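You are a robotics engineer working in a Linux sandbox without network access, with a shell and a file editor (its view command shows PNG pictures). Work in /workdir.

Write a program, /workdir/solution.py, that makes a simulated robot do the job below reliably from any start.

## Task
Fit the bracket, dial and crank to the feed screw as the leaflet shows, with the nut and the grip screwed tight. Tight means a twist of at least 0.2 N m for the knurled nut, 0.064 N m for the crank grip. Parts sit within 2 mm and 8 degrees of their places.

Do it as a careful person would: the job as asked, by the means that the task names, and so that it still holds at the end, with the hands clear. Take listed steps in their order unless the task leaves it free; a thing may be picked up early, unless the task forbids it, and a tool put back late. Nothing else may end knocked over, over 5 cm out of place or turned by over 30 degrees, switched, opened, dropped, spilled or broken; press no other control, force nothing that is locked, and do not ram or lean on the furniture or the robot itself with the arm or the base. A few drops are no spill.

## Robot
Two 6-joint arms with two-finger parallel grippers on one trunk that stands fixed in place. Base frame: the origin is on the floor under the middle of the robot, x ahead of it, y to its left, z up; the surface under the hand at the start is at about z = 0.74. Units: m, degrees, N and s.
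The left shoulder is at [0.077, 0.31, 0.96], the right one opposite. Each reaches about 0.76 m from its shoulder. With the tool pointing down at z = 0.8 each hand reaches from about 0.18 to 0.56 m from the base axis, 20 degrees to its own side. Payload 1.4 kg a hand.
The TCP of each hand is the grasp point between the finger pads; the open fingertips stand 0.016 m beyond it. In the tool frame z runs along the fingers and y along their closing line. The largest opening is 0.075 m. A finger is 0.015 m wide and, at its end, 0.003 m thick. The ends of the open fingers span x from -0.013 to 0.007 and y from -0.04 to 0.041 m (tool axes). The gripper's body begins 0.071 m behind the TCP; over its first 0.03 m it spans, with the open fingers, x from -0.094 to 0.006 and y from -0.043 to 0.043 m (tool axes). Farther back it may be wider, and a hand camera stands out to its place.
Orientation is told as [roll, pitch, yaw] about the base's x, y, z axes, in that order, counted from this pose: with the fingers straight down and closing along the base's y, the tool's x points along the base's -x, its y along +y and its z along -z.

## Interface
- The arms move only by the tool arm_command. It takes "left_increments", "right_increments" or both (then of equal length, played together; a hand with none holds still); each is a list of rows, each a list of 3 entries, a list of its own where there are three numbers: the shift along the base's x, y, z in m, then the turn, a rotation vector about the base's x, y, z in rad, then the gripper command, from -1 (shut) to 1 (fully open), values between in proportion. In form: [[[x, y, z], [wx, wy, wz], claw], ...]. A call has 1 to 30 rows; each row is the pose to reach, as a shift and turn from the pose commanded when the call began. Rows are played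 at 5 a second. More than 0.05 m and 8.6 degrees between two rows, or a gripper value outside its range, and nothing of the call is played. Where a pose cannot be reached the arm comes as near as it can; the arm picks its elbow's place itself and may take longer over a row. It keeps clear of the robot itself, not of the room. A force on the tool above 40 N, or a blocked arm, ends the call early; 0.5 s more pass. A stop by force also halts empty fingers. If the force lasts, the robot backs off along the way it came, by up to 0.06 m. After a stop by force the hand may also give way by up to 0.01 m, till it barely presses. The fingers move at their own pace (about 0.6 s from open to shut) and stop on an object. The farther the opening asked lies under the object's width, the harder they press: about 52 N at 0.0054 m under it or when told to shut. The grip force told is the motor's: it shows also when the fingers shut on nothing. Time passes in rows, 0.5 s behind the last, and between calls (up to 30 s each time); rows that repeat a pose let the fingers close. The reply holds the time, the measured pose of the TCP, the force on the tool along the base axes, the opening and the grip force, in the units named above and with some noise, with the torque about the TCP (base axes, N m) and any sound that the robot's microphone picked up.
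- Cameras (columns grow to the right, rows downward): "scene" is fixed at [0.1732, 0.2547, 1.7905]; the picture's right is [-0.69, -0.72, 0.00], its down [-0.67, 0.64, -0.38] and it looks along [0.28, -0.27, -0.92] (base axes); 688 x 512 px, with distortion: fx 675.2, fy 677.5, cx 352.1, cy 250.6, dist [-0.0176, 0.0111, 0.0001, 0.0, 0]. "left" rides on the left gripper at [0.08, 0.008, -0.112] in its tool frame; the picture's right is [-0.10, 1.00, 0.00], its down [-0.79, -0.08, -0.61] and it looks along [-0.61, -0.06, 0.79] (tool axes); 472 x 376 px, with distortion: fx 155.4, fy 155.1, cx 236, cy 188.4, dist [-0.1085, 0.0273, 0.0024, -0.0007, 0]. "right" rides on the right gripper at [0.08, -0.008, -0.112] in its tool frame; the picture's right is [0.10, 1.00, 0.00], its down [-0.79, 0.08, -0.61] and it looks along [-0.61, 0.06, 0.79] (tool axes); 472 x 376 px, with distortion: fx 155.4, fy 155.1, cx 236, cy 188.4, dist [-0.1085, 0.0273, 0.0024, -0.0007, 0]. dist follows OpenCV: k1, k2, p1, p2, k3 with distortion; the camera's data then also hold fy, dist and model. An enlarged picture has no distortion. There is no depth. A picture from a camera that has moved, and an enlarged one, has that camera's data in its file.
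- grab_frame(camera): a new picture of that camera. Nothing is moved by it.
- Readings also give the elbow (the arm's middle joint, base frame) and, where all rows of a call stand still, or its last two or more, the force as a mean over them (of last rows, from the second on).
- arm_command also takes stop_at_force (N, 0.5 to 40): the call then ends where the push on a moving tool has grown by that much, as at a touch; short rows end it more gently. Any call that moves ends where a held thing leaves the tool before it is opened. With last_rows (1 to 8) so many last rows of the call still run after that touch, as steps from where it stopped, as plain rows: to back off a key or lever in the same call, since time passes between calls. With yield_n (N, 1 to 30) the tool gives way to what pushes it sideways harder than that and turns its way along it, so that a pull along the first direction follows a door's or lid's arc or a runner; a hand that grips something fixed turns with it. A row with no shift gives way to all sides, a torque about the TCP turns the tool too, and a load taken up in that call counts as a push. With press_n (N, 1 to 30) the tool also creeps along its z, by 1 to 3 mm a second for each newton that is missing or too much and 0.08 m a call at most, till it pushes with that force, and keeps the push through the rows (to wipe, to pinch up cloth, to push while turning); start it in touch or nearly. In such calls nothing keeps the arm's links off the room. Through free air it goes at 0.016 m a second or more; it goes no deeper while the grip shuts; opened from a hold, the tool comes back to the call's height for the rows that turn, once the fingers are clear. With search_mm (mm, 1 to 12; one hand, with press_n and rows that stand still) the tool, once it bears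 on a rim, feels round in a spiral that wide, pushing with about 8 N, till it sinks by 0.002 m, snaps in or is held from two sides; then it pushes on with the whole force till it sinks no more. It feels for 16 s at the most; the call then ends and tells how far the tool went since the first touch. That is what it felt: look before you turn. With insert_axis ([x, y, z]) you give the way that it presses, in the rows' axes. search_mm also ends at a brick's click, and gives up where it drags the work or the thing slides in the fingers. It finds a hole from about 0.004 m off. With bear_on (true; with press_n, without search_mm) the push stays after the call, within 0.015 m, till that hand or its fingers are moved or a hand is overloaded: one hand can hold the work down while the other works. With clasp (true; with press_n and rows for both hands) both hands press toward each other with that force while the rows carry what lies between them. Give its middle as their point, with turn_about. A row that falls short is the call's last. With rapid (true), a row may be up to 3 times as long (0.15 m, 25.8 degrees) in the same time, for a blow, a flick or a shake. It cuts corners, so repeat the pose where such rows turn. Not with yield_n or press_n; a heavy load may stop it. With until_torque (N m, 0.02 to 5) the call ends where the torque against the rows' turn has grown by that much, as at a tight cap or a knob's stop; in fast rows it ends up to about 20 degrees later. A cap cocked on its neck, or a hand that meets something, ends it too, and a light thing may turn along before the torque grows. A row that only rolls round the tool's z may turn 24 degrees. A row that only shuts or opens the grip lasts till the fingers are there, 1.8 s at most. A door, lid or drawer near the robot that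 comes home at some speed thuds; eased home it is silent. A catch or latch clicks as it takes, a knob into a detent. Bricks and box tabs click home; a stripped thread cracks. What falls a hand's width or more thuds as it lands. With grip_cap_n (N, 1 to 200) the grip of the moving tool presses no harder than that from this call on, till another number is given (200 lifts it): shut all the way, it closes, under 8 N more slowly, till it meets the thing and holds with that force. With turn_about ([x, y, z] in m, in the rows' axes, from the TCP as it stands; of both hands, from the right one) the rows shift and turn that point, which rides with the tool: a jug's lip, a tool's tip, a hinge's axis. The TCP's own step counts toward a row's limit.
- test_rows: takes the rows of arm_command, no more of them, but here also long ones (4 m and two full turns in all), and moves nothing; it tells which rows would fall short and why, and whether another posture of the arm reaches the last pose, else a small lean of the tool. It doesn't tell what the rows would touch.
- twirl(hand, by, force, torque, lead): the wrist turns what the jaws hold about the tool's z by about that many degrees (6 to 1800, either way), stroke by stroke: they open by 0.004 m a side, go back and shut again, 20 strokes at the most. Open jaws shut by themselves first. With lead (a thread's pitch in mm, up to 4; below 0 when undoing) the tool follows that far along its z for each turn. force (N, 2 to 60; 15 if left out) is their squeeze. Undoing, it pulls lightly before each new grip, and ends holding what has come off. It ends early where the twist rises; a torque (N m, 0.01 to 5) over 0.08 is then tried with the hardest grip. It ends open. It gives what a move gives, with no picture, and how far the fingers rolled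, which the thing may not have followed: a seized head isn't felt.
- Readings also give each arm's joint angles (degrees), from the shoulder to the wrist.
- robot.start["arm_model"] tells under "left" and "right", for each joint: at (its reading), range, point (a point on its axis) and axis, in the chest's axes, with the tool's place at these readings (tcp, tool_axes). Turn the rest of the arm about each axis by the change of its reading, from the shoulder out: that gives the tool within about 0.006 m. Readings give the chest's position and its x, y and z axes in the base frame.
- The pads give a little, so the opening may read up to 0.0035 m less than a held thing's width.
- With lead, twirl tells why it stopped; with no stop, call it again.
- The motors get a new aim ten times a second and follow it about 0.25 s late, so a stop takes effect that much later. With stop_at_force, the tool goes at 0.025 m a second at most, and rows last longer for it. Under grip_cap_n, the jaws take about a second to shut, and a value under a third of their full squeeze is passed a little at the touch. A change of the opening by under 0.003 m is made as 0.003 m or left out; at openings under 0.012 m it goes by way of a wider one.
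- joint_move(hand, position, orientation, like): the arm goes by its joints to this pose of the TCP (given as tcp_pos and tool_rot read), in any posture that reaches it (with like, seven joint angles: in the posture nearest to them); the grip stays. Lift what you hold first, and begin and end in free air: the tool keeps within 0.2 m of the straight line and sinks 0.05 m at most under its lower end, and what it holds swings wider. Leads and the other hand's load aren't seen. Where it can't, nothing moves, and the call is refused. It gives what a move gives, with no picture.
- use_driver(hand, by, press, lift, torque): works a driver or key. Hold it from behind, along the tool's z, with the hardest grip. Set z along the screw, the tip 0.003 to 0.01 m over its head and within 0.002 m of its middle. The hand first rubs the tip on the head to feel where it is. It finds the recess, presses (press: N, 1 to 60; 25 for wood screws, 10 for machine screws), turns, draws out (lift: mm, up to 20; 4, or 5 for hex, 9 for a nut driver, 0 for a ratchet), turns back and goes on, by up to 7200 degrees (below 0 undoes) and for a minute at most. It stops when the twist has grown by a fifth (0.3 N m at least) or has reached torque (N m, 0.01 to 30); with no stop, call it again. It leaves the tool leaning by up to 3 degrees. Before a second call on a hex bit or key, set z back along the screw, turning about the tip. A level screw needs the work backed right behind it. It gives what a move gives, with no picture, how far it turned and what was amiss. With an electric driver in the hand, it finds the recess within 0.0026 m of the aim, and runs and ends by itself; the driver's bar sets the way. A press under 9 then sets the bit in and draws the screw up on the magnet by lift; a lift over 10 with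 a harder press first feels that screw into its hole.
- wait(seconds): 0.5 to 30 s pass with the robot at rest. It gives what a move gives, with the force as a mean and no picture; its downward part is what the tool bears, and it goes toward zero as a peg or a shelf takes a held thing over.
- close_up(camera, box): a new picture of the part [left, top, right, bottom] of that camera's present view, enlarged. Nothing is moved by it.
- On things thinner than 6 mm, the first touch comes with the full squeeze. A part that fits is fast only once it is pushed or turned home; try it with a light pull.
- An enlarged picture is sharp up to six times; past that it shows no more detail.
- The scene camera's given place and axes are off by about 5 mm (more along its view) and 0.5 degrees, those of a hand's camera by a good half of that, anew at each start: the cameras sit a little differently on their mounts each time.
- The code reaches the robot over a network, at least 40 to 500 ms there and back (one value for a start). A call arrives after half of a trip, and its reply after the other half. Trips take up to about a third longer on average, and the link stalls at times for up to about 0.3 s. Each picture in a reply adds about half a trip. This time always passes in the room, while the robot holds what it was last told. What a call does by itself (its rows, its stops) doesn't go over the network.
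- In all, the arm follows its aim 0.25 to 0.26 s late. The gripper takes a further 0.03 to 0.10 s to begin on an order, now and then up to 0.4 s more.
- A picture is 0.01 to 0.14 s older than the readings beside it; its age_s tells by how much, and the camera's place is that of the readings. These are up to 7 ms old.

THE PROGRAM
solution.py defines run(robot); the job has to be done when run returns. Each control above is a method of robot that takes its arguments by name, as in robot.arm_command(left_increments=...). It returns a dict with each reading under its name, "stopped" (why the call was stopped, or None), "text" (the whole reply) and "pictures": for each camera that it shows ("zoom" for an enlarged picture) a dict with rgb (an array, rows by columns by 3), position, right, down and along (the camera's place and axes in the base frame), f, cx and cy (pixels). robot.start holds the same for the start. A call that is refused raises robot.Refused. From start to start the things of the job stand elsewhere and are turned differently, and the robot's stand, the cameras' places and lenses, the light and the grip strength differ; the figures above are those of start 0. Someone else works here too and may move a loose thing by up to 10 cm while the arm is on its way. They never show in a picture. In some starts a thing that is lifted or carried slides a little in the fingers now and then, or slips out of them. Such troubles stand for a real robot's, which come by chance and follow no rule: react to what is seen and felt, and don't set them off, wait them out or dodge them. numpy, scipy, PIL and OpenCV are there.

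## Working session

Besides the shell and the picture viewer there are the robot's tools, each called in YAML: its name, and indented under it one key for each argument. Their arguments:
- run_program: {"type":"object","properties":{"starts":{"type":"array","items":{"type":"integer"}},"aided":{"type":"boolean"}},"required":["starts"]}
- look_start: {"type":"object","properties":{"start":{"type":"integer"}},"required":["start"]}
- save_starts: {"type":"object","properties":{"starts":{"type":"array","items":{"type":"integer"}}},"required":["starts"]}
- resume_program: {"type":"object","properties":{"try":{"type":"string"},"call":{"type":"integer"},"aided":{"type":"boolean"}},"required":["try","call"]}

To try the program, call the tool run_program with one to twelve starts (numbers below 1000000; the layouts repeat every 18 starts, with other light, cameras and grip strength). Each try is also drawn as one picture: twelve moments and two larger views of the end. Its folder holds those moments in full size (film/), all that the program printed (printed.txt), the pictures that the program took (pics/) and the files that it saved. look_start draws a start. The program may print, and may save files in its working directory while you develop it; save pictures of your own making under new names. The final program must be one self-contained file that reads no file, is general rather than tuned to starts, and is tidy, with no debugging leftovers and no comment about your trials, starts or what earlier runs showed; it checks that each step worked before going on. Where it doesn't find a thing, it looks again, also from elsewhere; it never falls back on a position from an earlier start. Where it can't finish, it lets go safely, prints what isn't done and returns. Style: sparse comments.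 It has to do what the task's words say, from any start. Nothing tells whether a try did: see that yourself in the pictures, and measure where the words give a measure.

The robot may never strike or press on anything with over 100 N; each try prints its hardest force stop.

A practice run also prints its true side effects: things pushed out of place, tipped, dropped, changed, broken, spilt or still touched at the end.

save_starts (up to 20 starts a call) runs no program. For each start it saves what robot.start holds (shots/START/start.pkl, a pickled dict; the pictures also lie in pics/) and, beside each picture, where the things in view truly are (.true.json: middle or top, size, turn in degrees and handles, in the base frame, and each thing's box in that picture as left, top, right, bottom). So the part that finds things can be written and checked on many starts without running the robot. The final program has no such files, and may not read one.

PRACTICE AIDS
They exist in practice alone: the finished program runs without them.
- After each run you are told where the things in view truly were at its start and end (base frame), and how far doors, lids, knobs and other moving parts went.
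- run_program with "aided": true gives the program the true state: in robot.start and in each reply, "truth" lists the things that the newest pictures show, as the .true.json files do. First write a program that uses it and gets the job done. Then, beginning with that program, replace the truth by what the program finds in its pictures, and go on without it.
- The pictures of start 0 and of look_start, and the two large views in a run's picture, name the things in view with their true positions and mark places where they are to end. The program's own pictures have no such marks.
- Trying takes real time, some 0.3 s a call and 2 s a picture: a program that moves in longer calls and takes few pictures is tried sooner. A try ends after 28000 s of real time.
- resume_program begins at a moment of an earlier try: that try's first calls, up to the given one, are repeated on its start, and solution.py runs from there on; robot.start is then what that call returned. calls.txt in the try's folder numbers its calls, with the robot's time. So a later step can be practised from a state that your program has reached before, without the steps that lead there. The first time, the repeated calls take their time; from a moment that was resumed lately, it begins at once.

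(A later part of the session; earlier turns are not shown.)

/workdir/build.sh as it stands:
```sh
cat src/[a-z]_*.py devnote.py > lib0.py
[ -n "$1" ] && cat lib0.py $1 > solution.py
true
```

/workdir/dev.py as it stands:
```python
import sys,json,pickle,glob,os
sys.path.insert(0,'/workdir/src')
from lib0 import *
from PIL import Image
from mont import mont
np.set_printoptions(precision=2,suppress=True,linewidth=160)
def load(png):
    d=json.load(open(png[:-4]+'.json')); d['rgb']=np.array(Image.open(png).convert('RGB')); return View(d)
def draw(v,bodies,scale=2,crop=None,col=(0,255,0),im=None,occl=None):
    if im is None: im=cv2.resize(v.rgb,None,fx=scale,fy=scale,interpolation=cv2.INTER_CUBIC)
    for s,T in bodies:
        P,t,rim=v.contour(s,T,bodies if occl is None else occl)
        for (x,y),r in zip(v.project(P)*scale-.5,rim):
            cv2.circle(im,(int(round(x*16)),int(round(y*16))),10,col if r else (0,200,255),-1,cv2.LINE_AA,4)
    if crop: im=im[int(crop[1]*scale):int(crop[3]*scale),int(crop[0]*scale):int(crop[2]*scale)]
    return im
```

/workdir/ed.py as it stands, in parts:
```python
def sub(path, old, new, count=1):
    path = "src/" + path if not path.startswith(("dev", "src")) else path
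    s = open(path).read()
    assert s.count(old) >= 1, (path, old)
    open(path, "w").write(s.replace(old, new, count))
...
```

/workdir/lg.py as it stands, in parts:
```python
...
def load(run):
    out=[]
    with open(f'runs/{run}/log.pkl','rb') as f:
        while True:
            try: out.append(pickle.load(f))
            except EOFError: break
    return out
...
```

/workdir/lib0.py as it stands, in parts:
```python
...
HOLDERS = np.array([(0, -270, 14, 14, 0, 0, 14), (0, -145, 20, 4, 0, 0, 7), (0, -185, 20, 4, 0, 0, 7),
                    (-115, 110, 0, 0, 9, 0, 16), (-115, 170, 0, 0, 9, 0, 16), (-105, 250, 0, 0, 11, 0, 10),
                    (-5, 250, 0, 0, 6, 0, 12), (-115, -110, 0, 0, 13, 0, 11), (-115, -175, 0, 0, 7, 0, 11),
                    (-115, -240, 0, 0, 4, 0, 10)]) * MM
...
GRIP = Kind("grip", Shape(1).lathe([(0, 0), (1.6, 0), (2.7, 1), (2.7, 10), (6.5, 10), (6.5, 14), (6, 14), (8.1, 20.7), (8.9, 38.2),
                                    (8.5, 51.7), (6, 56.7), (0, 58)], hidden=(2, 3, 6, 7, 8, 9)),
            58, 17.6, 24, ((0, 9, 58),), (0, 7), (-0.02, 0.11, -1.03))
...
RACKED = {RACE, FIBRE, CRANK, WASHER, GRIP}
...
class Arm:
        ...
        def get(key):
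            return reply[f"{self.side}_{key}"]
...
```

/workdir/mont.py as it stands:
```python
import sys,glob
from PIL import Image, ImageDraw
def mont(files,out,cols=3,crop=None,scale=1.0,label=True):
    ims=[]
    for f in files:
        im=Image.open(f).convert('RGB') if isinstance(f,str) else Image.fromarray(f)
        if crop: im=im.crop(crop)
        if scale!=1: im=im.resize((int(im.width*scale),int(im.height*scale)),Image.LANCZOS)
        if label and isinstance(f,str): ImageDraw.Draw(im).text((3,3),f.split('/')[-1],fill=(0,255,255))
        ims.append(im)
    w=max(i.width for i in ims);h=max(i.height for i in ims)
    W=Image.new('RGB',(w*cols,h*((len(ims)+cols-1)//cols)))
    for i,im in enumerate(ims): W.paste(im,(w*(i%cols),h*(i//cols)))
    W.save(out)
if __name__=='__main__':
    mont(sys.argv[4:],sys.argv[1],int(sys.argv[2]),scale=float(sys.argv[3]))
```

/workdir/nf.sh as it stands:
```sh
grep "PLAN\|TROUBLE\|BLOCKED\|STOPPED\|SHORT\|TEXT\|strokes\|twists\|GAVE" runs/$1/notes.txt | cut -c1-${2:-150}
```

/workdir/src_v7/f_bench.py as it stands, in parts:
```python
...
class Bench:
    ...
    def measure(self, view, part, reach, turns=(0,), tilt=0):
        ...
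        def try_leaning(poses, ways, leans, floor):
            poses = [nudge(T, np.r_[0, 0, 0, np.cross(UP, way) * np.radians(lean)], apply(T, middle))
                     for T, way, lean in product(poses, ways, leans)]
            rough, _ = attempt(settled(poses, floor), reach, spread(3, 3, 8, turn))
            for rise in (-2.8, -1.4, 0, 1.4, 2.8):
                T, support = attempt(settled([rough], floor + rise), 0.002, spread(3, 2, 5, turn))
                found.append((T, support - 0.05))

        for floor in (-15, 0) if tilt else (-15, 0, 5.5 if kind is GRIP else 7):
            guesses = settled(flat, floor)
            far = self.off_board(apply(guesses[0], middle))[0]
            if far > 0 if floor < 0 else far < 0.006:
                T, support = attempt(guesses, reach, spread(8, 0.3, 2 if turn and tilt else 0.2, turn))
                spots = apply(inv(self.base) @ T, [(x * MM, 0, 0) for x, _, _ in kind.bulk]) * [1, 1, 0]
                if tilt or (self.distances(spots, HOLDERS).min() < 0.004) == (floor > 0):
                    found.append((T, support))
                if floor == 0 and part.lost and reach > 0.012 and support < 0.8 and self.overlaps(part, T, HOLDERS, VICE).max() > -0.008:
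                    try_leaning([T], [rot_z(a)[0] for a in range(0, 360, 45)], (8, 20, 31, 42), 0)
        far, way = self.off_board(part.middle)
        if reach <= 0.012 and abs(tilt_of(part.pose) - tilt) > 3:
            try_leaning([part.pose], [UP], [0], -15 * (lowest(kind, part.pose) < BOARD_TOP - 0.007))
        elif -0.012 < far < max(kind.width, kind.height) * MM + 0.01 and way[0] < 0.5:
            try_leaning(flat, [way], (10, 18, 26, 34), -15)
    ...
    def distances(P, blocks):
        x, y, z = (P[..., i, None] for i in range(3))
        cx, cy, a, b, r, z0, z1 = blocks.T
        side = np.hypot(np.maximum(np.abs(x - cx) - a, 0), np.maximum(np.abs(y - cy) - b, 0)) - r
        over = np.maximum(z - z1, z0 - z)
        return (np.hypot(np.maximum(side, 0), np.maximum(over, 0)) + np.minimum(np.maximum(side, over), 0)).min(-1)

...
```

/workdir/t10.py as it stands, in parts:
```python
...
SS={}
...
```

```bash
cd /workdir && cat t10.py | head -30 && python - <<'E'
import json,glob,numpy as np
from t10 import SS
for s in range(200,218):
    th={}
    for f in glob.glob(f'shots/{s}/pics/*.true.json')+glob.glob(f'shots/{s}/*.true.json'):
        d=json.load(open(f)); d=d.get('things',d) if isinstance(d,dict) else d
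        for t in d: th[t['name']]=t
    S=np.array([*SS[s%18][:2],0.755])
    print(s%18,np.round(S[:2],3),*[f"{n[:8]} {np.round((np.array(t['centre'])-S)*1e3).astype(int)} {t['tilt']}" for n,t in sorted(th.items()) if n.split()[-1] in('bracket','hub','dial','nut')])
E
```

```text
from dev import *
from t8 import names
import time
SS={}
for ks,v in {(0,4):(.48,-.085),(1,):(.48,.115),(2,6,7,13):(.53,-.035),(3,11):(.53,-.085),(5,):(.58,.015),(8,17):(.48,.015),(9,):(.53,.115),(10,):(.58,-.085),(12,):(.48,-.035),(14,):(.48,.065),(15,):(.53,.015),(16,):(.53,.065)}.items():
    for k in ks: SS[k]=v
class Rb: pass
def bench(s,cls=Planner):
    rb=Rb();rb.start=pickle.load(open(f'shots/{s}/start.pkl','rb'));b=cls(rb);tr={}
    for f in glob.glob('shots/*/pics/*.true.json'):
        if int(f.split('/')[1])%18==s%18:
            for t in json.load(open(f))['things']: tr[t['name'],round(t['centre'][1],2)]=t
    tr=list(tr.values());
    b.base=frame([*SS[s%18],.755])
    hold={RACE:[(-.115,.11,.007),(-.115,.17,.007)],FIBRE:[(-.115,-.11,.007)],WASHER:[(-.115,-.175,.007)],CRANK:[(0,-.1485,.007)],GRIP:[(0,-.27,.004)]}
    for p in b.parts:
        if p.kind in hold: p.pose=b.base@frame(hold[p.kind].pop(0),rot_z(-90));continue
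        ts=[t for t in tr if names.get(t['name']) is p.kind]
        if not ts: print('no',p.kind.name);continue
        t=ts[0];R=rot([0,-np.radians(t['tilt']),0])@rot_z(t['yaw']);p.pose=frame(t['centre'],R)@frame([0,0,-p.kind.height/2e3])
    return b
def txt(pl,pose):
    hd=lambda T:np.degrees(np.arctan2(T[1,1],T[0,1]))-90
    return f"{pl.arm.side[0]}{pl.merit:.0f} p{np.degrees(np.arccos(-pl.grasp[2,2])):.0f} {wrap(hd(pose@pl.grasp)):.0f}>{wrap(hd(pl.target@pl.grasp)):.0f} e{np.degrees(pl.arm.chain.solve([frame([*pl.target[:2,3],min(.942,pose[2,3]+.006) if pose[2,3]>.85 else .942],pl.target[:3,:3])@pl.grasp])[0][0,2]):.0f}/{np.degrees(pl.arm.chain.solve([pose@pl.grasp])[0][0,2]):.0f}"
if __name__=='__main__':
  for s in map(int,sys.argv[1:]) if sys.argv[1:] else range(18):
    b=bench(s);t0=time.time();out=[]
    for p in b.parts:
        if p.pose is None: continue
        if p.kind is NUT and s%18 in(1,10): p.pose=resting(NUT,np.r_[p.middle[:2],.74],0,180)
2 [ 0.53 -0.04] dial hub [-42 220  13] 0 graduate [-18 318   9] 0 knurled  [  45 -186    8] 0 screw br [-155  289   10] 0
3 [ 0.53 -0.09] dial hub [-95 324  13] 0 graduate [ 39 338   9] 0 knurled  [  97 -258    8] 0 screw br [ 66 244  10] 0
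4 [ 0.48 -0.09] dial hub [ 33 310  13] 0 graduate [-89 304   9] 0 knurled  [-152   23    8] 0 screw br [-171  271   10] 0
5 [0.58 0.01] dial hub [ 46 216  13] 0 graduate [-108  287    9] 0 knurled  [-146 -324    8] 0 screw br [-141   17   10] 0
6 [ 0.53 -0.04] dial hub [-74 344  13] 0 graduate [-105  250    9] 0 knurled  [  60 -139    8] 0 screw br [-124  -31   10] 0
7 [ 0.53 -0.04] dial hub [ -4 310  13] 0 graduate [-105  250    9] 0 knurled  [-111   38    8] 0 screw br [ 17 102  10] 0
8 [0.48 0.01] dial hub [  5 307  13] 0 graduate [-87 301   9] 0 knurled  [-154 -254    8] 0 screw br [ -2 170  10] 0
9 [0.53 0.12] dial hub [-109  331   13] 0 graduate [  8 317   9] 0 knurled  [  -8 -323    8] 0 screw br [ 70 182  10] 0
10 [ 0.58 -0.09] dial hub [ 19 292  13] 0 graduate [-77 286   9] 0 knurled  [ -52 -392   -8] 180 screw br [-185   20    6] 32
11 [ 0.53 -0.09] dial hub [ 17 307  13] 0 graduate [-67 345   9] 0 knurled  [-170   14    8] 0 screw br [-150  337   10] 0
12 [ 0.48 -0.04] dial hub [-75 320  13] 0 graduate [-105  250    9] 0 knurled  [-173   55    7] 0 screw br [ 57 114  10] 0
13 [ 0.53 -0.04] dial hub [ 56 307  13] 0 graduate [-75 318   9] 0 knurled  [ -69 -332    8] 0 screw br [ 31 150  10] 0
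14 [0.48 0.07] dial hub [-41 293  13] 0 graduate [-105  250    9] 0 knurled  [ -59 -179    8] 0 screw br [ 79 288  10] 0
15 [0.53 0.01] dial hub [ 34 301  13] 0 graduate [-75 310   9] 0 knurled  [  -4 -319    8] 0 screw br [-29 122  10] 0
16 [0.53 0.07] dial hub [ 43 253  13] 0 graduate [-114  310    9] 0 knurled  [  65 -106    8] 0 screw br [-189  135    4] 24
17 [0.48 0.01] dial hub [-68 342  13] 0 graduate [ 21 279   9] 0 knurled  [  94 -180    8] 0 screw br [-191   -3    6] 17
0 [ 0.48 -0.09] dial hub [-115  324   13] 0 graduate [ 61 295   9] 0 knurled  [ 76 -91   8] 0 screw br [-40 126  10] 0
1 [0.48 0.12] dial hub [ -3 295  13] 0 graduate [-81 309   9] 0 knurled  [-211 -171   -8] 180 screw br [ 33 104  10] 0
```

```bash
cd /workdir && python - <<'E'
from ed import *
sub('src/f_bench.py','''        for floor in (-15, 0) if tilt else (-15, 0, 5.5 if kind is GRIP else 7):''','''        racked = kind in RACKED and not tilt
        for floor in (-15, 0, 5.5 if kind is GRIP else 7) if racked else (-15, 0):''')
sub('src/f_bench.py','''                if tilt or (self.distances(spots, HOLDERS)''','''                if not racked or (self.distances(spots, HOLDERS)''')
E
sh nf.sh 063_start128; for s in 120 133 140; do echo == $s; sh nf.sh 063_start$s | awk '/PLAN dial/{exit}1'; done; tail -25 runs/063_start128/notes.txt | cut -c1-150
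```

```text
7s PLAN thrust race  left 11.9 pitch 45.0 -30.0
9s PLAN bracket  left 10.6 pitch 45.0 -68.2
11s BLOCKED 0.101 0.102 2.200
13s PLAN thrust race  right 11.9 pitch 45.0 50.0
15s PLAN hub  left 11.9 pitch 45.0 -10.0
18s PLAN dial  left 9.902 pitch 45.0 -0.000
20s PLAN fibre washer  left 11.9 pitch 45.0 -50.0
23s PLAN crank  right 8.878 pitch 40.0 89.7
26s PLAN crank  right 13.4 pitch 45.0 25.9
28s PLAN black washer  right 11.5 pitch 45.0 10.0
31s PLAN nut  right 9.916 pitch 45.0 10.000
33s strokes right 45.0 85.0 -25.0
38s twists (0.138 0.232 0.320 0.559)
38s PLAN grip  right 11.9 pitch 45.0 0.000
41s strokes right 45.0 90.0 -35.0
46s twists (0.131 0.088 0.124 0.153)
== 120
7s PLAN thrust race  right 11.9 pitch 45.0 50.0
9s PLAN bracket  left 10.9 pitch 45.0 3.173
13s PLAN thrust race  left 11.9 pitch 45.0 -30.0
16s PLAN hub  left 11.9 pitch 45.0 0.000
== 133
8s PLAN thrust race  right 11.9 pitch 45.0 50.0
10s PLAN bracket  right 11.5 pitch 45.0 37.5
12s PLAN thrust race  left 11.9 pitch 45.0 -30.0
16s PLAN hub  left 11.9 pitch 45.0 -0.000
== 140
7s PLAN thrust race  left 11.9 pitch 45.0 -20.0
9s PLAN bracket  left 11.9 pitch 45.0 3.495
13s PLAN thrust race  right 11.9 pitch 45.0 60.0
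16s PLAN thrust race  right 6.543 pitch 45.0 29.4
21s PLAN hub  left 11.9 pitch 45.0 10.000
48s   sight 0.780 [-0.7 0.6 0.4]
48s   sight 0.000 [0.0 0.0 0.0]
48s handle 0.746 [-0.0 0.0 0.1 0.0 -0.1 -94.2] #284
48s centre 0.024 3.256
48s    TRUE crank grip [-4.0 -44.0 183.0] foot/top [154.0 212.0] tilt 0 yaw -19.0
48s    YAWS acket 88.0 k arm -95.0 d nut 137.0 screw -90.0
48s   sight 0.746 [-0.1 0.1 0.2]
48s   sight 0.000 [0.0 0.0 0.0]
48s handle 0.736 [0.0 0.0 0.1 0.0 -0.1 -93.1] #285
48s centre 0.028 2.371
48s    TRUE crank grip [-3.0 -44.0 183.0] foot/top [154.0 212.0] tilt 0 yaw -18.0
48s    YAWS acket 89.0 k arm -94.0 d nut 138.0 screw -90.0
48s   sight 0.821 [-0.4 0.4 0.4]
49s   sight 0.000 [0.0 0.0 0.0]
49s handle 0.781 [0.2 -0.0 0.0 0.0 -0.0 -92.1] #286
49s centre 0.032 1.650
49s    TRUE crank grip [-2.0 -44.0 183.0] foot/top [154.0 212.0] tilt 0 yaw -17.0
49s    YAWS acket 90.0 k arm -92.0 d nut 139.0 screw -90.0
49s   sight 0.837 [-0.6 0.5 0.4]
49s   sight 0.000 [0.0 0.0 0.0]
49s handle 0.729 [0.2 0.0 0.1 -0.0 0.0 -90.8] #287
49s centre 0.032 0.607
49s    TRUE crank grip [-1.0 -44.0 183.0] foot/top [154.0 212.0] tilt 0 yaw -16.0
49s    YAWS acket 90.0 k arm -91.0 d nut 139.0 screw -90.0
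49s travel right [290.0 -430.0 1030.0] [43.9 43.9 140.7]
```

```bash
cd /workdir && awk '/CHECKPOINT p2_1/{f=1} /CHECKPOINT p3_1/{f=0} f' runs/063_start140/notes.txt | grep -v "glide\|sight\|travel\|look" | cut -c1-150 | tail -32
```

```text
15s held 0.881 [-0.1 0.4 -0.4 0.1 -0.2 0.0] at [-0.4 -0.1 185.6] 0.493 #82 #83
15s    TRUE thrust race [0.0 0.0 96.0] foot/top [92.0 101.0] tilt 0 yaw -111.0
15s    TRUE thrust race [0.0 0.0 190.0] foot/top [186.0 195.0] tilt 0 yaw -121.0
15s held 0.892 [0.0 0.0 0.5 0.0 -0.0 -0.0] at [-0.6 -0.3 172.6] 0.514 #84 #85
15s    TRUE thrust race [0.0 0.0 96.0] foot/top [92.0 101.0] tilt 0 yaw -111.0
15s    TRUE thrust race [-1.0 0.0 177.0] foot/top [173.0 182.0] tilt 0 yaw -121.0
15s held 0.932 [0.5 -0.6 0.4 0.0 -0.0 0.0] at [-0.5 -0.3 121.0] 0.181 #86 #87
15s    TRUE thrust race [0.0 0.0 96.0] foot/top [92.0 101.0] tilt 0 yaw -111.0
15s    TRUE thrust race [0.0 0.0 126.0] foot/top [121.0 130.0] tilt 0 yaw -121.0
16s   first, seated, cocked 0.658 0.487 0.851
16s inspect thrust race 0.771 [-0.5 -0.1 2.2 -3.9 4.1 -29.4] #88 #89
16s    TRUE thrust race [0.0 0.0 96.0] foot/top [92.0 101.0] tilt 0 yaw -111.0
16s    TRUE thrust race [0.0 0.0 124.0] foot/top [118.0 130.0] tilt 6 yaw -121.0
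16s CHECKPOINT p2_2 call 216 t 283.5
16s PLAN thrust race  right 6.543 pitch 45.0 29.4
16s held 0.889 [0.2 0.6 0.6 -0.0 0.1 -0.0] at [-0.1 0.5 119.9] 5.718 #91
16s width 24.9 22.4
16s grasp miss [1.0 -0.6 -1.3 -0.0 1.0 0.3]
17s watch 90 1.536 0.980 0.272
20s held 0.577 [-0.6 -1.7 -1.9 0.7 -1.3 -0.0] at [0.2 0.5 118.3] 1.357 #93 #94
20s    TRUE thrust race [0.0 0.0 96.0] foot/top [92.0 101.0] tilt 0 yaw -112.0
20s    TRUE thrust race [0.0 0.0 123.0] foot/top [118.0 128.0] tilt 1 yaw -123.0
20s held 0.779 [0.1 0.6 0.9 0.1 -0.2 0.0] at [-0.4 0.2 120.1] 0.330 #95 #96
20s    TRUE thrust race [0.0 0.0 96.0] foot/top [92.0 101.0] tilt 0 yaw -112.0
20s    TRUE thrust race [0.0 0.0 125.0] foot/top [120.0 129.0] tilt 1 yaw -123.0
20s held 0.599 [-0.7 0.0 0.1 -0.0 -0.0 -0.0] at [-1.0 -0.4 118.8] 0.357 #97 #98
20s    TRUE thrust race [0.0 0.0 96.0] foot/top [92.0 101.0] tilt 0 yaw -112.0
20s    TRUE thrust race [0.0 0.0 123.0] foot/top [119.0 128.0] tilt 1 yaw -123.0
21s   first, seated, cocked 0.727 0.729 0.653
21s inspect thrust race 0.729 [-0.3 -0.4 -0.2 0.3 -0.2 -29.5] #99 #100
21s    TRUE thrust race [0.0 0.0 96.0] foot/top [92.0 101.0] tilt 0 yaw -112.0
21s    TRUE thrust race [0.0 0.0 121.0] foot/top [117.0 126.0] tilt 0 yaw -123.0
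```

```bash
cd /workdir && cat src/g_plan.py
```

```text
def gape(kind):
    """How wide the fingers open for a part, in mm."""
    return round(max(kind.width, kind.flange) + 14)


def grasp(kind, yaw, pitch):
    """The tool in a part's frame, with the pads' ends on the part's axis."""
    R = hand_axes(yaw, pitch)
    beyond = 0 if pitch > 55 else 4 if kind.height > 24 else 1
    point = rot_z(yaw) @ [beyond, 0, kind.hold + 7.6] + [22 * (kind is CRANK), 0, 0]
    return frame(point * MM - R @ PAD, R)


def dip(tool, floor):
    """How much higher a hand has to be for its fingertips to clear a floor."""
    return max(0, floor + 0.6 * MM - apply(tool, [FINGER_CORNER, (-0.005, 0, 0.016)])[:, 2].min())


@dataclass
class Plan:
    merit: float
    arm: Arm
    grasp: np.ndarray
    target: np.ndarray      # where the part is to go
    ferry: bool = False     # whether that is only a halt on the board


class Planner(Bench):
    """Chooses hand, lean and heading by reach and room."""

    def ease(self, arm, poses, lift, opening, blocks):
        """How well the hand can be at each pose and lifted above it; 0 is just enough, 10 is plenty."""
        both = [*poses, *(raised(T, lift) for T in poses)]
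        room = arm.room(both) - np.repeat([3, 0.5], len(poses))
        clear = np.minimum(self.clearance(both, hand_balls(opening), blocks),
                           self.limb_clearance(arm, arm.chain.solve(both)[0], blocks) - 0.005)
        return np.minimum(np.minimum(room * 0.8, 10), np.where(clear < 0, clear / MM, 4 + clear / MM)).reshape(2, -1).min(0)

    def pick_ease(self, arm, part, poses):
        swerve = (0, 50, -50)[part.tries // 3 % 3]      # after some tries, come from another side
        aside = np.array([abs(wrap(heading_of(T) - bearing(T[:3, 3] - arm.chain.root) - swerve)) for T in poses])
        blocks = self.obstacles([part])
        if not self.threaded(part):
            blocks = np.r_[blocks, SPINDLE]
        return self.ease(arm, poses, 0.035, gape(part.kind), blocks) * (1 - aside / 600)

    def place_ease(self, arm, part, poses):
        """The ease of hand poses that hold a part on its seat."""
        top = part.pose[2, 3] - BOARD_TOP if self.threaded(part) else entry(part) + 0.015
        blocks = self.obstacles([p for p in self.parts if p.fitted or p is part])
        return self.ease(arm, poses, top + 0.005 - part.seat, gape(part.kind), blocks)

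    def grasps(self, kind, pose, pitch, anyhow=False):
        """The ways to close on a part with the hand at about this lean. anyhow: also those that don't suit its place."""
        tilt = tilt_of(pose)
        yaws = range(0, 360, 180 if kind is CRANK else 10)
        if tilt > 135:
            lift = max(0, kind.height - 10 - kind.hold) * MM
            return [overturned(kind) @ raised(grasp(kind, yaw, pitch), lift) for yaw in yaws
                    if kind is not BRACKET or abs(wrap(yaw, 180)) < 25]
        ways = [grasp(kind, bearing(-pose[2, :2]), tilt + pitch)] if tilt > 45 else [grasp(kind, yaw, pitch) for yaw in yaws]
        if anyhow and tilt > 45:
            ways.append(grasp(kind, bearing(-pose[2, :2]), tilt - pitch) @ frame(R=rot_z(180)))
            ways = [raised(G, z) for z in ((0, 0.009, -0.009, 0.017) if kind is GRIP else [0]) for G in ways]
        elif anyhow and kind is CRANK:
            ways = [frame([x, 0, 0]) @ G for x in (0, -0.034, -0.022, -0.011, 0.011, 0.02) for G in ways]
        foot = apply(inv(self.base), [*pose[:2, 3], lowest(kind, pose)])
        floor = foot[2] + BOARD_TOP if tilt > 45 or foot[2] < 0.003 else 0
        return [inv(pose) @ raised(pose @ G, dip(pose @ G, floor)) for G in ways]

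    def yaws(self, part, G):
        """The turns that a part may be given on the screw."""
        if part.kind is BRACKET:
            return np.array([90, -90])
        if part.kind is CRANK:
            return np.array([-90] if self.threaded(part) else [-90, -115, -130, -150, -65, -50, -30])
        return np.arange(-120, 121, 10) - heading_of(G)

    def plan(self, part, pose):
        """The best way to take the part from that pose straight to the screw; from its head, to the other hand."""
        kind, tilt, threaded = part.kind, tilt_of(pose), self.threaded(part)
        if tilt > 135:
            return next(iter(self.picks(part, pose, (48, 35))), None)
        pitches = np.array([70, 80, 90]) - tilt if tilt > 45 else (45, 60, 72) if threaded else (45, 40, 52)
        best = Plan(-np.inf, None, None, None)
        for arm, pitch in product(self.arms, pitches):
            grasps = self.grasps(kind, pose, pitch)
            picks = self.pick_ease(arm, part, [pose @ G for G in grasps])
            for i in np.argsort(-picks)[:None if kind.period else 1]:
                if picks[i] < max(0, best.merit - 2):
                    break
                G = grasps[i]
                yaws = self.yaws(part, G)
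                targets = [self.seat(part, yaw) for yaw in yaws]
                places = self.place_ease(arm, part, [T @ G for T in targets])
                aside = np.abs(wrap(yaws + heading_of(G) + 35 * arm.sign - 40 * (kind in THREADS)))
                merit = np.minimum(places, picks[i]) + 0.1 * (places + picks[i]) - 0.01 * aside - 0.05 * abs(pitch - pitches[0])
                if kind is CRANK:
                    merit += 4 * (yaws == -90)
                j = np.where(places >= 0, merit, -np.inf).argmax()
                if places[j] >= 0 and merit[j] > best.merit:
                    best = Plan(merit[j], arm, G, targets[j])
        return best if best.arm else None

    def free_spots(self, part):
        """Empty patches of the board, the handiest first."""
        blocks = np.r_[self.obstacles([part]), SPINDLE]
        spots = np.array(list(product(np.arange(-0.14, 0.07, 0.035), np.arange(-0.315, 0.32, 0.035), [0.004])))
        size = max(part.kind.height / 2, *(abs(x) + r for x, r, _ in part.kind.bulk)) * MM
        spots = spots[self.distances(spots, blocks[blocks[:, 6] > MM]) > size + 0.012] * [1, 1, 0]
        return sorted(apply(self.base, spots), key=lambda p: 0.3 * norm(p - part.pose[:3, 3])
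                      + min(abs(norm((p - a.chain.root)[:2]) - 0.36) for a in self.arms))

    def puts(self, arm, part, G, spot, tilts):
        """The ways to set a held part down at a spot with one of these tilts (None for any), as (ease, pose)."""
        poses = []
        for tilt, heading in product(tilts, range(-110, 111, 20)):
            if tilt is None:
                pose = frame(spot, hand_axes(heading, 45)) @ inv(G)
                poses.append(raised(pose, BOARD_TOP - lowest(part.kind, pose)))
            elif tilt % 180 == 0:
                pose = resting(part.kind, spot, 0, tilt)
                poses.append(nudge(pose, np.r_[0, 0, 0, UP * np.radians(heading - heading_of(pose @ G))]))
            else:
                # A nut that stood on its head is left leaning a little that way, and drops flat when let go.
                lean = 8 * (part.kind is NUT and tilt_of(part.pose) > 135)
                poses += [resting(part.kind, spot, heading + side, tilt + lean) @ frame(R=rot_z(side - heading_of(G)))
                          for side in (0, 180)]
        poses = [raised(T, min(dip(T @ G, BOARD_TOP), 0.004)) for T in poses]
        ease = self.pick_ease(arm, part, [T @ G for T in poses])
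        return sorted(((e, T) for e, T in zip(ease, poses) if e >= 2), key=lambda p: -p[0])

    def picks(self, part, pose, pitches):
        """The best ways to take a part up, whatever is to follow."""
        found = []
        for arm in self.arms:
            grasps = [G for pitch in pitches for G in self.grasps(part.kind, pose, pitch, True)]
            ease = self.pick_ease(arm, part, [pose @ G for G in grasps])
            found += [Plan(ease[i], arm, grasps[i], None) for i in np.argsort(-ease)[:3 if part.kind.period else 1]
                      if ease[i] > -4]
        return sorted(found, key=lambda p: -p.merit)

    def plan_ferry(self, part, tilts, pitches=(0, 15, 30, 45)):
        """A way to set the part down on the board with one of these tilts, so that it can go on from there."""
        picks, best = self.picks(part, part.pose, pitches)[:3], None
        for spot, pick in product(self.free_spots(part)[:40], picks):
            for put, target in self.puts(pick.arm, part, pick.grasp, spot, tilts)[:6]:
                ease = min(put, pick.merit + 3)
                if best and ease <= best.merit:
                    break
                onward = self.plan(part, target)
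                if onward and (not best or onward.merit > best.merit):
                    best = Plan(min(ease, onward.merit), pick.arm, pick.grasp, target, True)
                if best and best.merit >= min(6, pick.merit + 3):
                    return best
        return best

    def choose(self, part):
        """The plan for a part's next move: straight on where that is easy, else by way of a handier place."""
        kind, inverted = part.kind, tilt_of(part.pose) > 135
        if inverted and kind is NUT and (ferry := self.plan_ferry(part, [90], (52, 48))):
            return ferry
        plan = self.plan(part, part.pose)
        if not self.threaded(part) and (not plan or plan.merit < 1):
            ferry = self.plan_ferry(part, [t for t in stable_tilts(kind) if (t == 180) == inverted])
            if ferry and (not plan or ferry.merit > plan.merit + 1):
                return ferry
        if not plan:
            part.doubted += (part.middle,)
            raise Lost(f"no hand can take the {kind.name} where it lies")
        return plan

    def plan_handover(self, giver):
        """Where to hold a part out so that the other hand gets it from its top side, and that hand's grasp."""
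        part, taker, opening = giver.load, self.other(giver), gape(giver.load.kind)
        balls, back, G = hand_balls(opening), frame([0, 0, -0.04]), inv(giver.held)

        def swept(T):
            return np.concatenate([np.c_[apply(T @ frame([0, 0, -d]), balls[:, :3]), balls[:, 3]] for d in (0, 0.02, 0.04)])

        ways = [frame([x, 0, 0]) @ W for pitch in (10, 22, 34, 45) for W in self.grasps(part.kind, self.base, pitch)
                for x in ((-0.03, -0.022, 0.02) if part.kind is CRANK else (0,))]
        gaps = self.apart(np.array([swept(W) for W in ways]), swept(G))
        places = [(x, y, z) for x in (0.3, 0.37) for y in (-0.1, 0, 0.1) for z in (0.9, 0.96)]
        poses = np.array([frame(places[i % len(places)], R) for i, R in enumerate(Rotation.random(8000, part.tries).as_matrix())])
        blocks = np.r_[self.obstacles([part]), SPINDLE]

        def ease(arm, tools):
            both = np.concatenate([tools, tools @ back])
            q, room = arm.chain.solve(both)
            clear = np.minimum(self.clearance(both, balls, blocks), self.limb_clearance(arm, q, blocks))
            return np.minimum(room - 4, clear / MM - 10).reshape(2, -1).min(0)

        giving = ease(giver, poses @ G)
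        poses, giving = poses[giving > 0], giving[giving > 0]
        best = Plan(0, None, None, None)
        for i in np.argsort(-gaps)[:40:2] if len(ways) > 40 else np.argsort(-gaps):
            if gaps[i] < 0.002 or not len(poses):
                break
            merit = np.minimum(np.minimum(giving, ease(taker, poses @ ways[i])), min(gaps[i] / MM * 2, 20))
            for j in np.argsort(-merit)[:5]:
                limbs = giver.chain.limb(giver.chain.solve([poses[j] @ G])[0])
                if merit[j] > best.merit and self.apart(taker.balls([poses[j] @ ways[i]]), limbs)[0] > 0.04:
                    best = Plan(merit[j], taker, ways[i], poses[j])
        if not best.arm:
            raise Trouble(f"the {part.kind.name} can't be passed to the other hand")
        return best

    def sweep(self, arm, part, G):
        """The longest run of turns, falling, through which the hand can hold a part on its thread."""
        yaws = np.arange(130, -131, -5) - heading_of(G)
        poses = [self.seat(part, yaw) @ G for yaw in yaws]
        ease = self.ease(arm, poses, 0.01, gape(part.kind), self.obstacles([p for p in self.parts if p.fitted or p is part]))
        rates = np.abs(np.gradient(arm.chain.solve(poses)[0], axis=0)).max(1) / np.radians(5)
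        good = yaws[(ease > 1) & (rates < 1.9)]
        return max(np.split(good, np.flatnonzero(np.diff(good) < -6) + 1), key=len)

    def plan_strokes(self, part):
        """The hand, grasp and turns for screwing a part down."""
        options = [(arm, frame(np.array([1 + (pitch - 45) / 6, 0, -2]) * MM) @ grasp(part.kind, 0, pitch), pitch)
                   for pitch in (45, 55, 65, 75) for arm in self.arms]
        sweeps = [self.sweep(arm, part, G) for arm, G, _ in options]
        i = np.argmax([min(len(s), 29) - 0.1 * o[2] for s, o in zip(sweeps, options)])
        if len(sweeps[i]) < 8:
            raise Trouble(f"no hand can turn the {part.kind.name}")
        cut = max(0, len(sweeps[i]) - 29) // 2
        return *options[i][:2], sweeps[i][cut:cut + 29]
```

```bash
cd /workdir && sh build.sh e0.py && python -c "import solution"
```

```text
(no output)
```

run_program:
  starts: [126,130,132,134,137,139,141,151]
  aided: true

```text
start 126: the program ran to its end; ended at 1729 s after 1044 calls; force stops 0; side effects: none; picture: runs/064_start126/film.png
truly, at the start (base frame, m): thrust race middle [0.365, 0.025, 0.766], turned -90.0 degrees; thrust race middle [0.365, 0.085, 0.766], turned -90.0 degrees; screw bracket middle [0.44, 0.041, 0.765], turned 139.0 degrees; dial hub middle [0.365, 0.239, 0.768], turned -8.0 degrees; graduated dial middle [0.541, 0.21, 0.764], turned -85.0 degrees; fibre washer middle [0.365, -0.195, 0.764], turned -90.0 degrees; crank arm middle [0.48, -0.249, 0.768], turned -90.0 degrees; black washer middle [0.365, -0.26, 0.764], turned -90.0 degrees; knurled nut middle [0.556, -0.176, 0.763], turned -171.0 degrees; crank grip middle [0.48, -0.355, 0.788], turned -90.0 degrees
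truly, at the end (base frame, m): thrust race middle [0.479, -0.085, 0.876], turned -91.0 degrees; thrust race middle [0.479, -0.086, 0.851], turned -111.0 degrees; screw bracket middle [0.48, -0.085, 0.866], turned 88.0 degrees; dial hub middle [0.479, -0.085, 0.894], turned -40.0 degrees; graduated dial middle [0.479, -0.085, 0.893], turned -118.0 degrees; fibre washer middle [0.479, -0.085, 0.904], turned -80.0 degrees; crank arm middle [0.479, -0.099, 0.913], turned -92.0 degrees; black washer middle [0.48, -0.085, 0.921], turned -74.0 degrees; knurled nut middle [0.48, -0.086, 0.93], turned 129.0 degrees; crank grip middle [0.478, -0.13, 0.938], turned -3.0 degrees

start 130: the program ran to its end; ended at 1611 s after 934 calls; force stops 0; side effects: none; picture: runs/064_start130/film.png
truly, at the start (base frame, m): thrust race middle [0.365, 0.025, 0.766], turned -90.0 degrees; thrust race middle [0.365, 0.085, 0.766], turned -90.0 degrees; screw bracket middle [0.309, 0.186, 0.765], turned -103.0 degrees; dial hub middle [0.513, 0.225, 0.768], turned 5.0 degrees; graduated dial middle [0.391, 0.219, 0.764], turned 1.0 degrees; fibre washer middle [0.365, -0.195, 0.764], turned -90.0 degrees; crank arm middle [0.48, -0.248, 0.768], turned -90.0 degrees; black washer middle [0.365, -0.26, 0.764], turned -90.0 degrees; knurled nut middle [0.328, -0.062, 0.763], turned -170.0 degrees; crank grip middle [0.48, -0.355, 0.788], turned -90.0 degrees; feed screw middle [0.48, -0.085, 0.845], turned -90.0 degrees; feed screw board middle [0.445, -0.085, 0.758], turned -90.0 degrees
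truly, at the end (base frame, m): thrust race middle [0.48, -0.085, 0.851], turned -91.0 degrees; thrust race middle [0.48, -0.085, 0.876], turned -112.0 degrees; screw bracket middle [0.48, -0.085, 0.866], turned -90.0 degrees; dial hub middle [0.48, -0.085, 0.894], turned -25.0 degrees; graduated dial middle [0.48, -0.085, 0.893], turned -30.0 degrees; fibre washer middle [0.48, -0.085, 0.904], turned -82.0 degrees; crank arm middle [0.48, -0.098, 0.913], turned -91.0 degrees; black washer middle [0.48, -0.085, 0.921], turned -75.0 degrees; knurled nut middle [0.48, -0.085, 0.93], turned 89.0 degrees; crank grip middle [0.479, -0.129, 0.938], turned -5.0 degrees

start 132: the program ran to its end; ended at 1472 s after 932 calls; force stops 0; side effects: none; picture: runs/064_start132/film.png
truly, at the start (base frame, m): thrust race middle [0.415, 0.075, 0.766], turned -90.0 degrees; thrust race middle [0.415, 0.135, 0.766], turned -90.0 degrees; screw bracket middle [0.406, -0.066, 0.765], turned 147.0 degrees; dial hub middle [0.456, 0.309, 0.768], turned -88.0 degrees; graduated dial middle [0.425, 0.215, 0.764], turned -90.0 degrees; fibre washer middle [0.415, -0.145, 0.764], turned -90.0 degrees; crank arm middle [0.53, -0.199, 0.768], turned -90.0 degrees; black washer middle [0.415, -0.21, 0.764], turned -90.0 degrees; knurled nut middle [0.59, -0.174, 0.763], turned -58.0 degrees; crank grip middle [0.53, -0.305, 0.788], turned -90.0 degrees; feed screw middle [0.53, -0.035, 0.845], turned -90.0 degrees; feed screw board middle [0.495, -0.035, 0.758], turned -90.0 degrees
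truly, at the end (base frame, m): thrust race middle [0.53, -0.035, 0.851], turned -99.0 degrees; thrust race middle [0.53, -0.035, 0.876], turned -111.0 degrees; screw bracket middle [0.53, -0.036, 0.866], turned 90.0 degrees; dial hub middle [0.53, -0.035, 0.894], turned -129.0 degrees; graduated dial middle [0.529, -0.036, 0.893], turned -121.0 degrees; fibre washer middle [0.529, -0.035, 0.904], turned -80.0 degrees; crank arm middle [0.53, -0.049, 0.913], turned -92.0 degrees; black washer middle [0.53, -0.035, 0.921], turned -74.0 degrees; knurled nut middle [0.53, -0.035, 0.93], turned -120.0 degrees; crank grip middle [0.529, -0.079, 0.938], turned -15.0 degrees

start 134: the program ran to its end; ended at 1614 s after 939 calls; force stops 0; side effects: none; picture: runs/064_start134/film.png
truly, at the start (base frame, m): thrust race middle [0.365, 0.125, 0.766], turned -90.0 degrees; thrust race middle [0.365, 0.185, 0.766], turned -90.0 degrees; screw bracket middle [0.478, 0.185, 0.765], turned -105.0 degrees; dial hub middle [0.485, 0.322, 0.768], turned 136.0 degrees; graduated dial middle [0.393, 0.316, 0.764], turned 17.0 degrees; fibre washer middle [0.365, -0.095, 0.764], turned -90.0 degrees; crank arm middle [0.48, -0.149, 0.768], turned -90.0 degrees; black washer middle [0.365, -0.16, 0.764], turned -90.0 degrees; knurled nut middle [0.326, -0.239, 0.763], turned 38.0 degrees; crank grip middle [0.48, -0.255, 0.788], turned -90.0 degrees; feed screw middle [0.48, 0.015, 0.845], turned -90.0 degrees; feed screw board middle [0.445, 0.015, 0.758], turned -90.0 degrees
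truly, at the end (base frame, m): thrust race middle [0.48, 0.015, 0.851], turned -100.0 degrees; thrust race middle [0.48, 0.015, 0.876], turned -110.0 degrees; screw bracket middle [0.48, 0.015, 0.866], turned -92.0 degrees; dial hub middle [0.48, 0.015, 0.894], turned 96.0 degrees; graduated dial middle [0.48, 0.015, 0.893], turned -25.0 degrees; fibre washer middle [0.48, 0.015, 0.904], turned -78.0 degrees; crank arm middle [0.48, 0.001, 0.913], turned -91.0 degrees; black washer middle [0.48, 0.015, 0.921], turned -70.0 degrees; knurled nut middle [0.48, 0.015, 0.93], turned -25.0 degrees; crank grip middle [0.479, -0.029, 0.938], turned -25.0 degrees

start 137: the program ran to its end; ended at 1556 s after 937 calls; force stops 0; side effects: none; picture: runs/064_start137/film.png
truly, at the start (base frame, m): thrust race middle [0.415, 0.025, 0.766], turned -90.0 degrees; thrust race middle [0.415, 0.085, 0.766], turned -90.0 degrees; screw bracket middle [0.38, 0.252, 0.765], turned 77.0 degrees; dial hub middle [0.547, 0.222, 0.768], turned -138.0 degrees; graduated dial middle [0.463, 0.26, 0.764], turned 149.0 degrees; fibre washer middle [0.415, -0.195, 0.764], turned -90.0 degrees; crank arm middle [0.53, -0.249, 0.768], turned -90.0 degrees; black washer middle [0.415, -0.26, 0.764], turned -90.0 degrees; knurled nut middle [0.36, -0.071, 0.763], turned -27.0 degrees; crank grip middle [0.53, -0.355, 0.788], turned -90.0 degrees; feed screw middle [0.53, -0.085, 0.845], turned -90.0 degrees; feed screw board middle [0.495, -0.085, 0.758], turned -90.0 degrees
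truly, at the end (base frame, m): thrust race middle [0.53, -0.085, 0.876], turned -91.0 degrees; thrust race middle [0.53, -0.086, 0.851], turned -100.0 degrees; screw bracket middle [0.53, -0.085, 0.866], turned 89.0 degrees; dial hub middle [0.53, -0.085, 0.894], turned -168.0 degrees; graduated dial middle [0.529, -0.085, 0.893], turned 118.0 degrees; fibre washer middle [0.53, -0.085, 0.904], turned -82.0 degrees; crank arm middle [0.53, -0.099, 0.913], turned -91.0 degrees; black washer middle [0.53, -0.085, 0.921], turned -74.0 degrees; knurled nut middle [0.53, -0.086, 0.93], turned -108.0 degrees; crank grip middle [0.529, -0.129, 0.938], turned -3.0 degrees

start 139: the program ran to its end; ended at 1615 s after 904 calls; force stops 0; side effects: none; picture: runs/064_start139/film.png
truly, at the start (base frame, m): thrust race middle [0.415, 0.075, 0.766], turned -90.0 degrees; thrust race middle [0.415, 0.135, 0.766], turned -90.0 degrees; screw bracket middle [0.561, 0.115, 0.765], turned 139.0 degrees; dial hub middle [0.586, 0.272, 0.768], turned -50.0 degrees; graduated dial middle [0.455, 0.283, 0.764], turned 78.0 degrees; fibre washer middle [0.415, -0.145, 0.764], turned -90.0 degrees; crank arm middle [0.53, -0.199, 0.768], turned -90.0 degrees; black washer middle [0.415, -0.21, 0.764], turned -90.0 degrees; knurled nut middle [0.461, -0.367, 0.763], turned -1.0 degrees; crank grip middle [0.53, -0.305, 0.788], turned -90.0 degrees
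truly, at the end (base frame, m): thrust race middle [0.53, -0.035, 0.851], turned -100.0 degrees; thrust race middle [0.53, -0.035, 0.876], turned -111.0 degrees; screw bracket middle [0.53, -0.035, 0.866], turned 90.0 degrees; dial hub middle [0.53, -0.035, 0.894], turned -90.0 degrees; graduated dial middle [0.53, -0.035, 0.893], turned 37.0 degrees; fibre washer middle [0.53, -0.035, 0.904], turned -81.0 degrees; crank arm middle [0.53, -0.048, 0.913], turned -91.0 degrees; black washer middle [0.53, -0.035, 0.921], turned -73.0 degrees; knurled nut middle [0.53, -0.035, 0.93], turned -42.0 degrees; crank grip middle [0.529, -0.079, 0.938], turned -14.0 degrees

start 141: the program ran to its end; ended at 1549 s after 994 calls; force stops 0; side effects: none; picture: runs/064_start141/film.png
truly, at the start (base frame, m): thrust race middle [0.415, 0.125, 0.766], turned -90.0 degrees; thrust race middle [0.415, 0.185, 0.766], turned -90.0 degrees; screw bracket middle [0.501, 0.137, 0.765], turned 89.0 degrees; dial hub middle [0.564, 0.316, 0.768], turned 175.0 degrees; graduated dial middle [0.455, 0.325, 0.764], turned 162.0 degrees; fibre washer middle [0.415, -0.095, 0.764], turned -90.0 degrees; crank arm middle [0.53, -0.149, 0.768], turned -90.0 degrees; black washer middle [0.415, -0.16, 0.764], turned -90.0 degrees; knurled nut middle [0.526, -0.304, 0.763], turned 12.0 degrees; crank grip middle [0.53, -0.255, 0.788], turned -90.0 degrees; feed screw middle [0.53, 0.015, 0.845], turned -90.0 degrees; feed screw board middle [0.495, 0.015, 0.758], turned -90.0 degrees
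truly, at the end (base frame, m): thrust race middle [0.53, 0.014, 0.851], turned -110.0 degrees; thrust race middle [0.53, 0.015, 0.876], turned -111.0 degrees; screw bracket middle [0.53, 0.015, 0.866], turned 90.0 degrees; dial hub middle [0.53, 0.015, 0.894], turned 132.0 degrees; graduated dial middle [0.53, 0.015, 0.893], turned 120.0 degrees; fibre washer middle [0.53, 0.015, 0.904], turned -90.0 degrees; crank arm middle [0.529, 0.002, 0.913], turned -92.0 degrees; black washer middle [0.53, 0.015, 0.921], turned -81.0 degrees; knurled nut middle [0.53, 0.015, 0.93], turned -37.0 degrees; crank grip middle [0.529, -0.029, 0.938], turned -30.0 degrees

start 151: the program ran to its end; ended at 1568 s after 974 calls; force stops 0; side effects: none; picture: runs/064_start151/film.png
truly, at the start (base frame, m): thrust race middle [0.415, 0.075, 0.766], turned -90.0 degrees; thrust race middle [0.415, 0.135, 0.766], turned -90.0 degrees; screw bracket middle [0.547, 0.067, 0.765], turned -43.0 degrees; dial hub middle [0.526, 0.275, 0.768], turned 115.0 degrees; graduated dial middle [0.425, 0.215, 0.764], turned -90.0 degrees; fibre washer middle [0.415, -0.145, 0.764], turned -90.0 degrees; crank arm middle [0.53, -0.199, 0.768], turned -90.0 degrees; black washer middle [0.415, -0.21, 0.764], turned -90.0 degrees; knurled nut middle [0.419, 0.003, 0.763], turned -35.0 degrees; crank grip middle [0.53, -0.305, 0.788], turned -90.0 degrees; feed screw middle [0.53, -0.035, 0.845], turned -90.0 degrees; feed screw board middle [0.495, -0.035, 0.758], turned -90.0 degrees
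truly, at the end (base frame, m): thrust race middle [0.53, -0.035, 0.851], turned -101.0 degrees; thrust race middle [0.53, -0.035, 0.876], turned -111.0 degrees; screw bracket middle [0.53, -0.035, 0.866], turned -91.0 degrees; dial hub middle [0.53, -0.035, 0.894], turned 73.0 degrees; graduated dial middle [0.529, -0.035, 0.893], turned -121.0 degrees; fibre washer middle [0.53, -0.035, 0.904], turned -81.0 degrees; crank arm middle [0.53, -0.048, 0.913], turned -91.0 degrees; black washer middle [0.53, -0.035, 0.921], turned -73.0 degrees; knurled nut middle [0.53, -0.035, 0.93], turned -127.0 degrees; crank grip middle [0.529, -0.079, 0.938], turned -14.0 degrees
```

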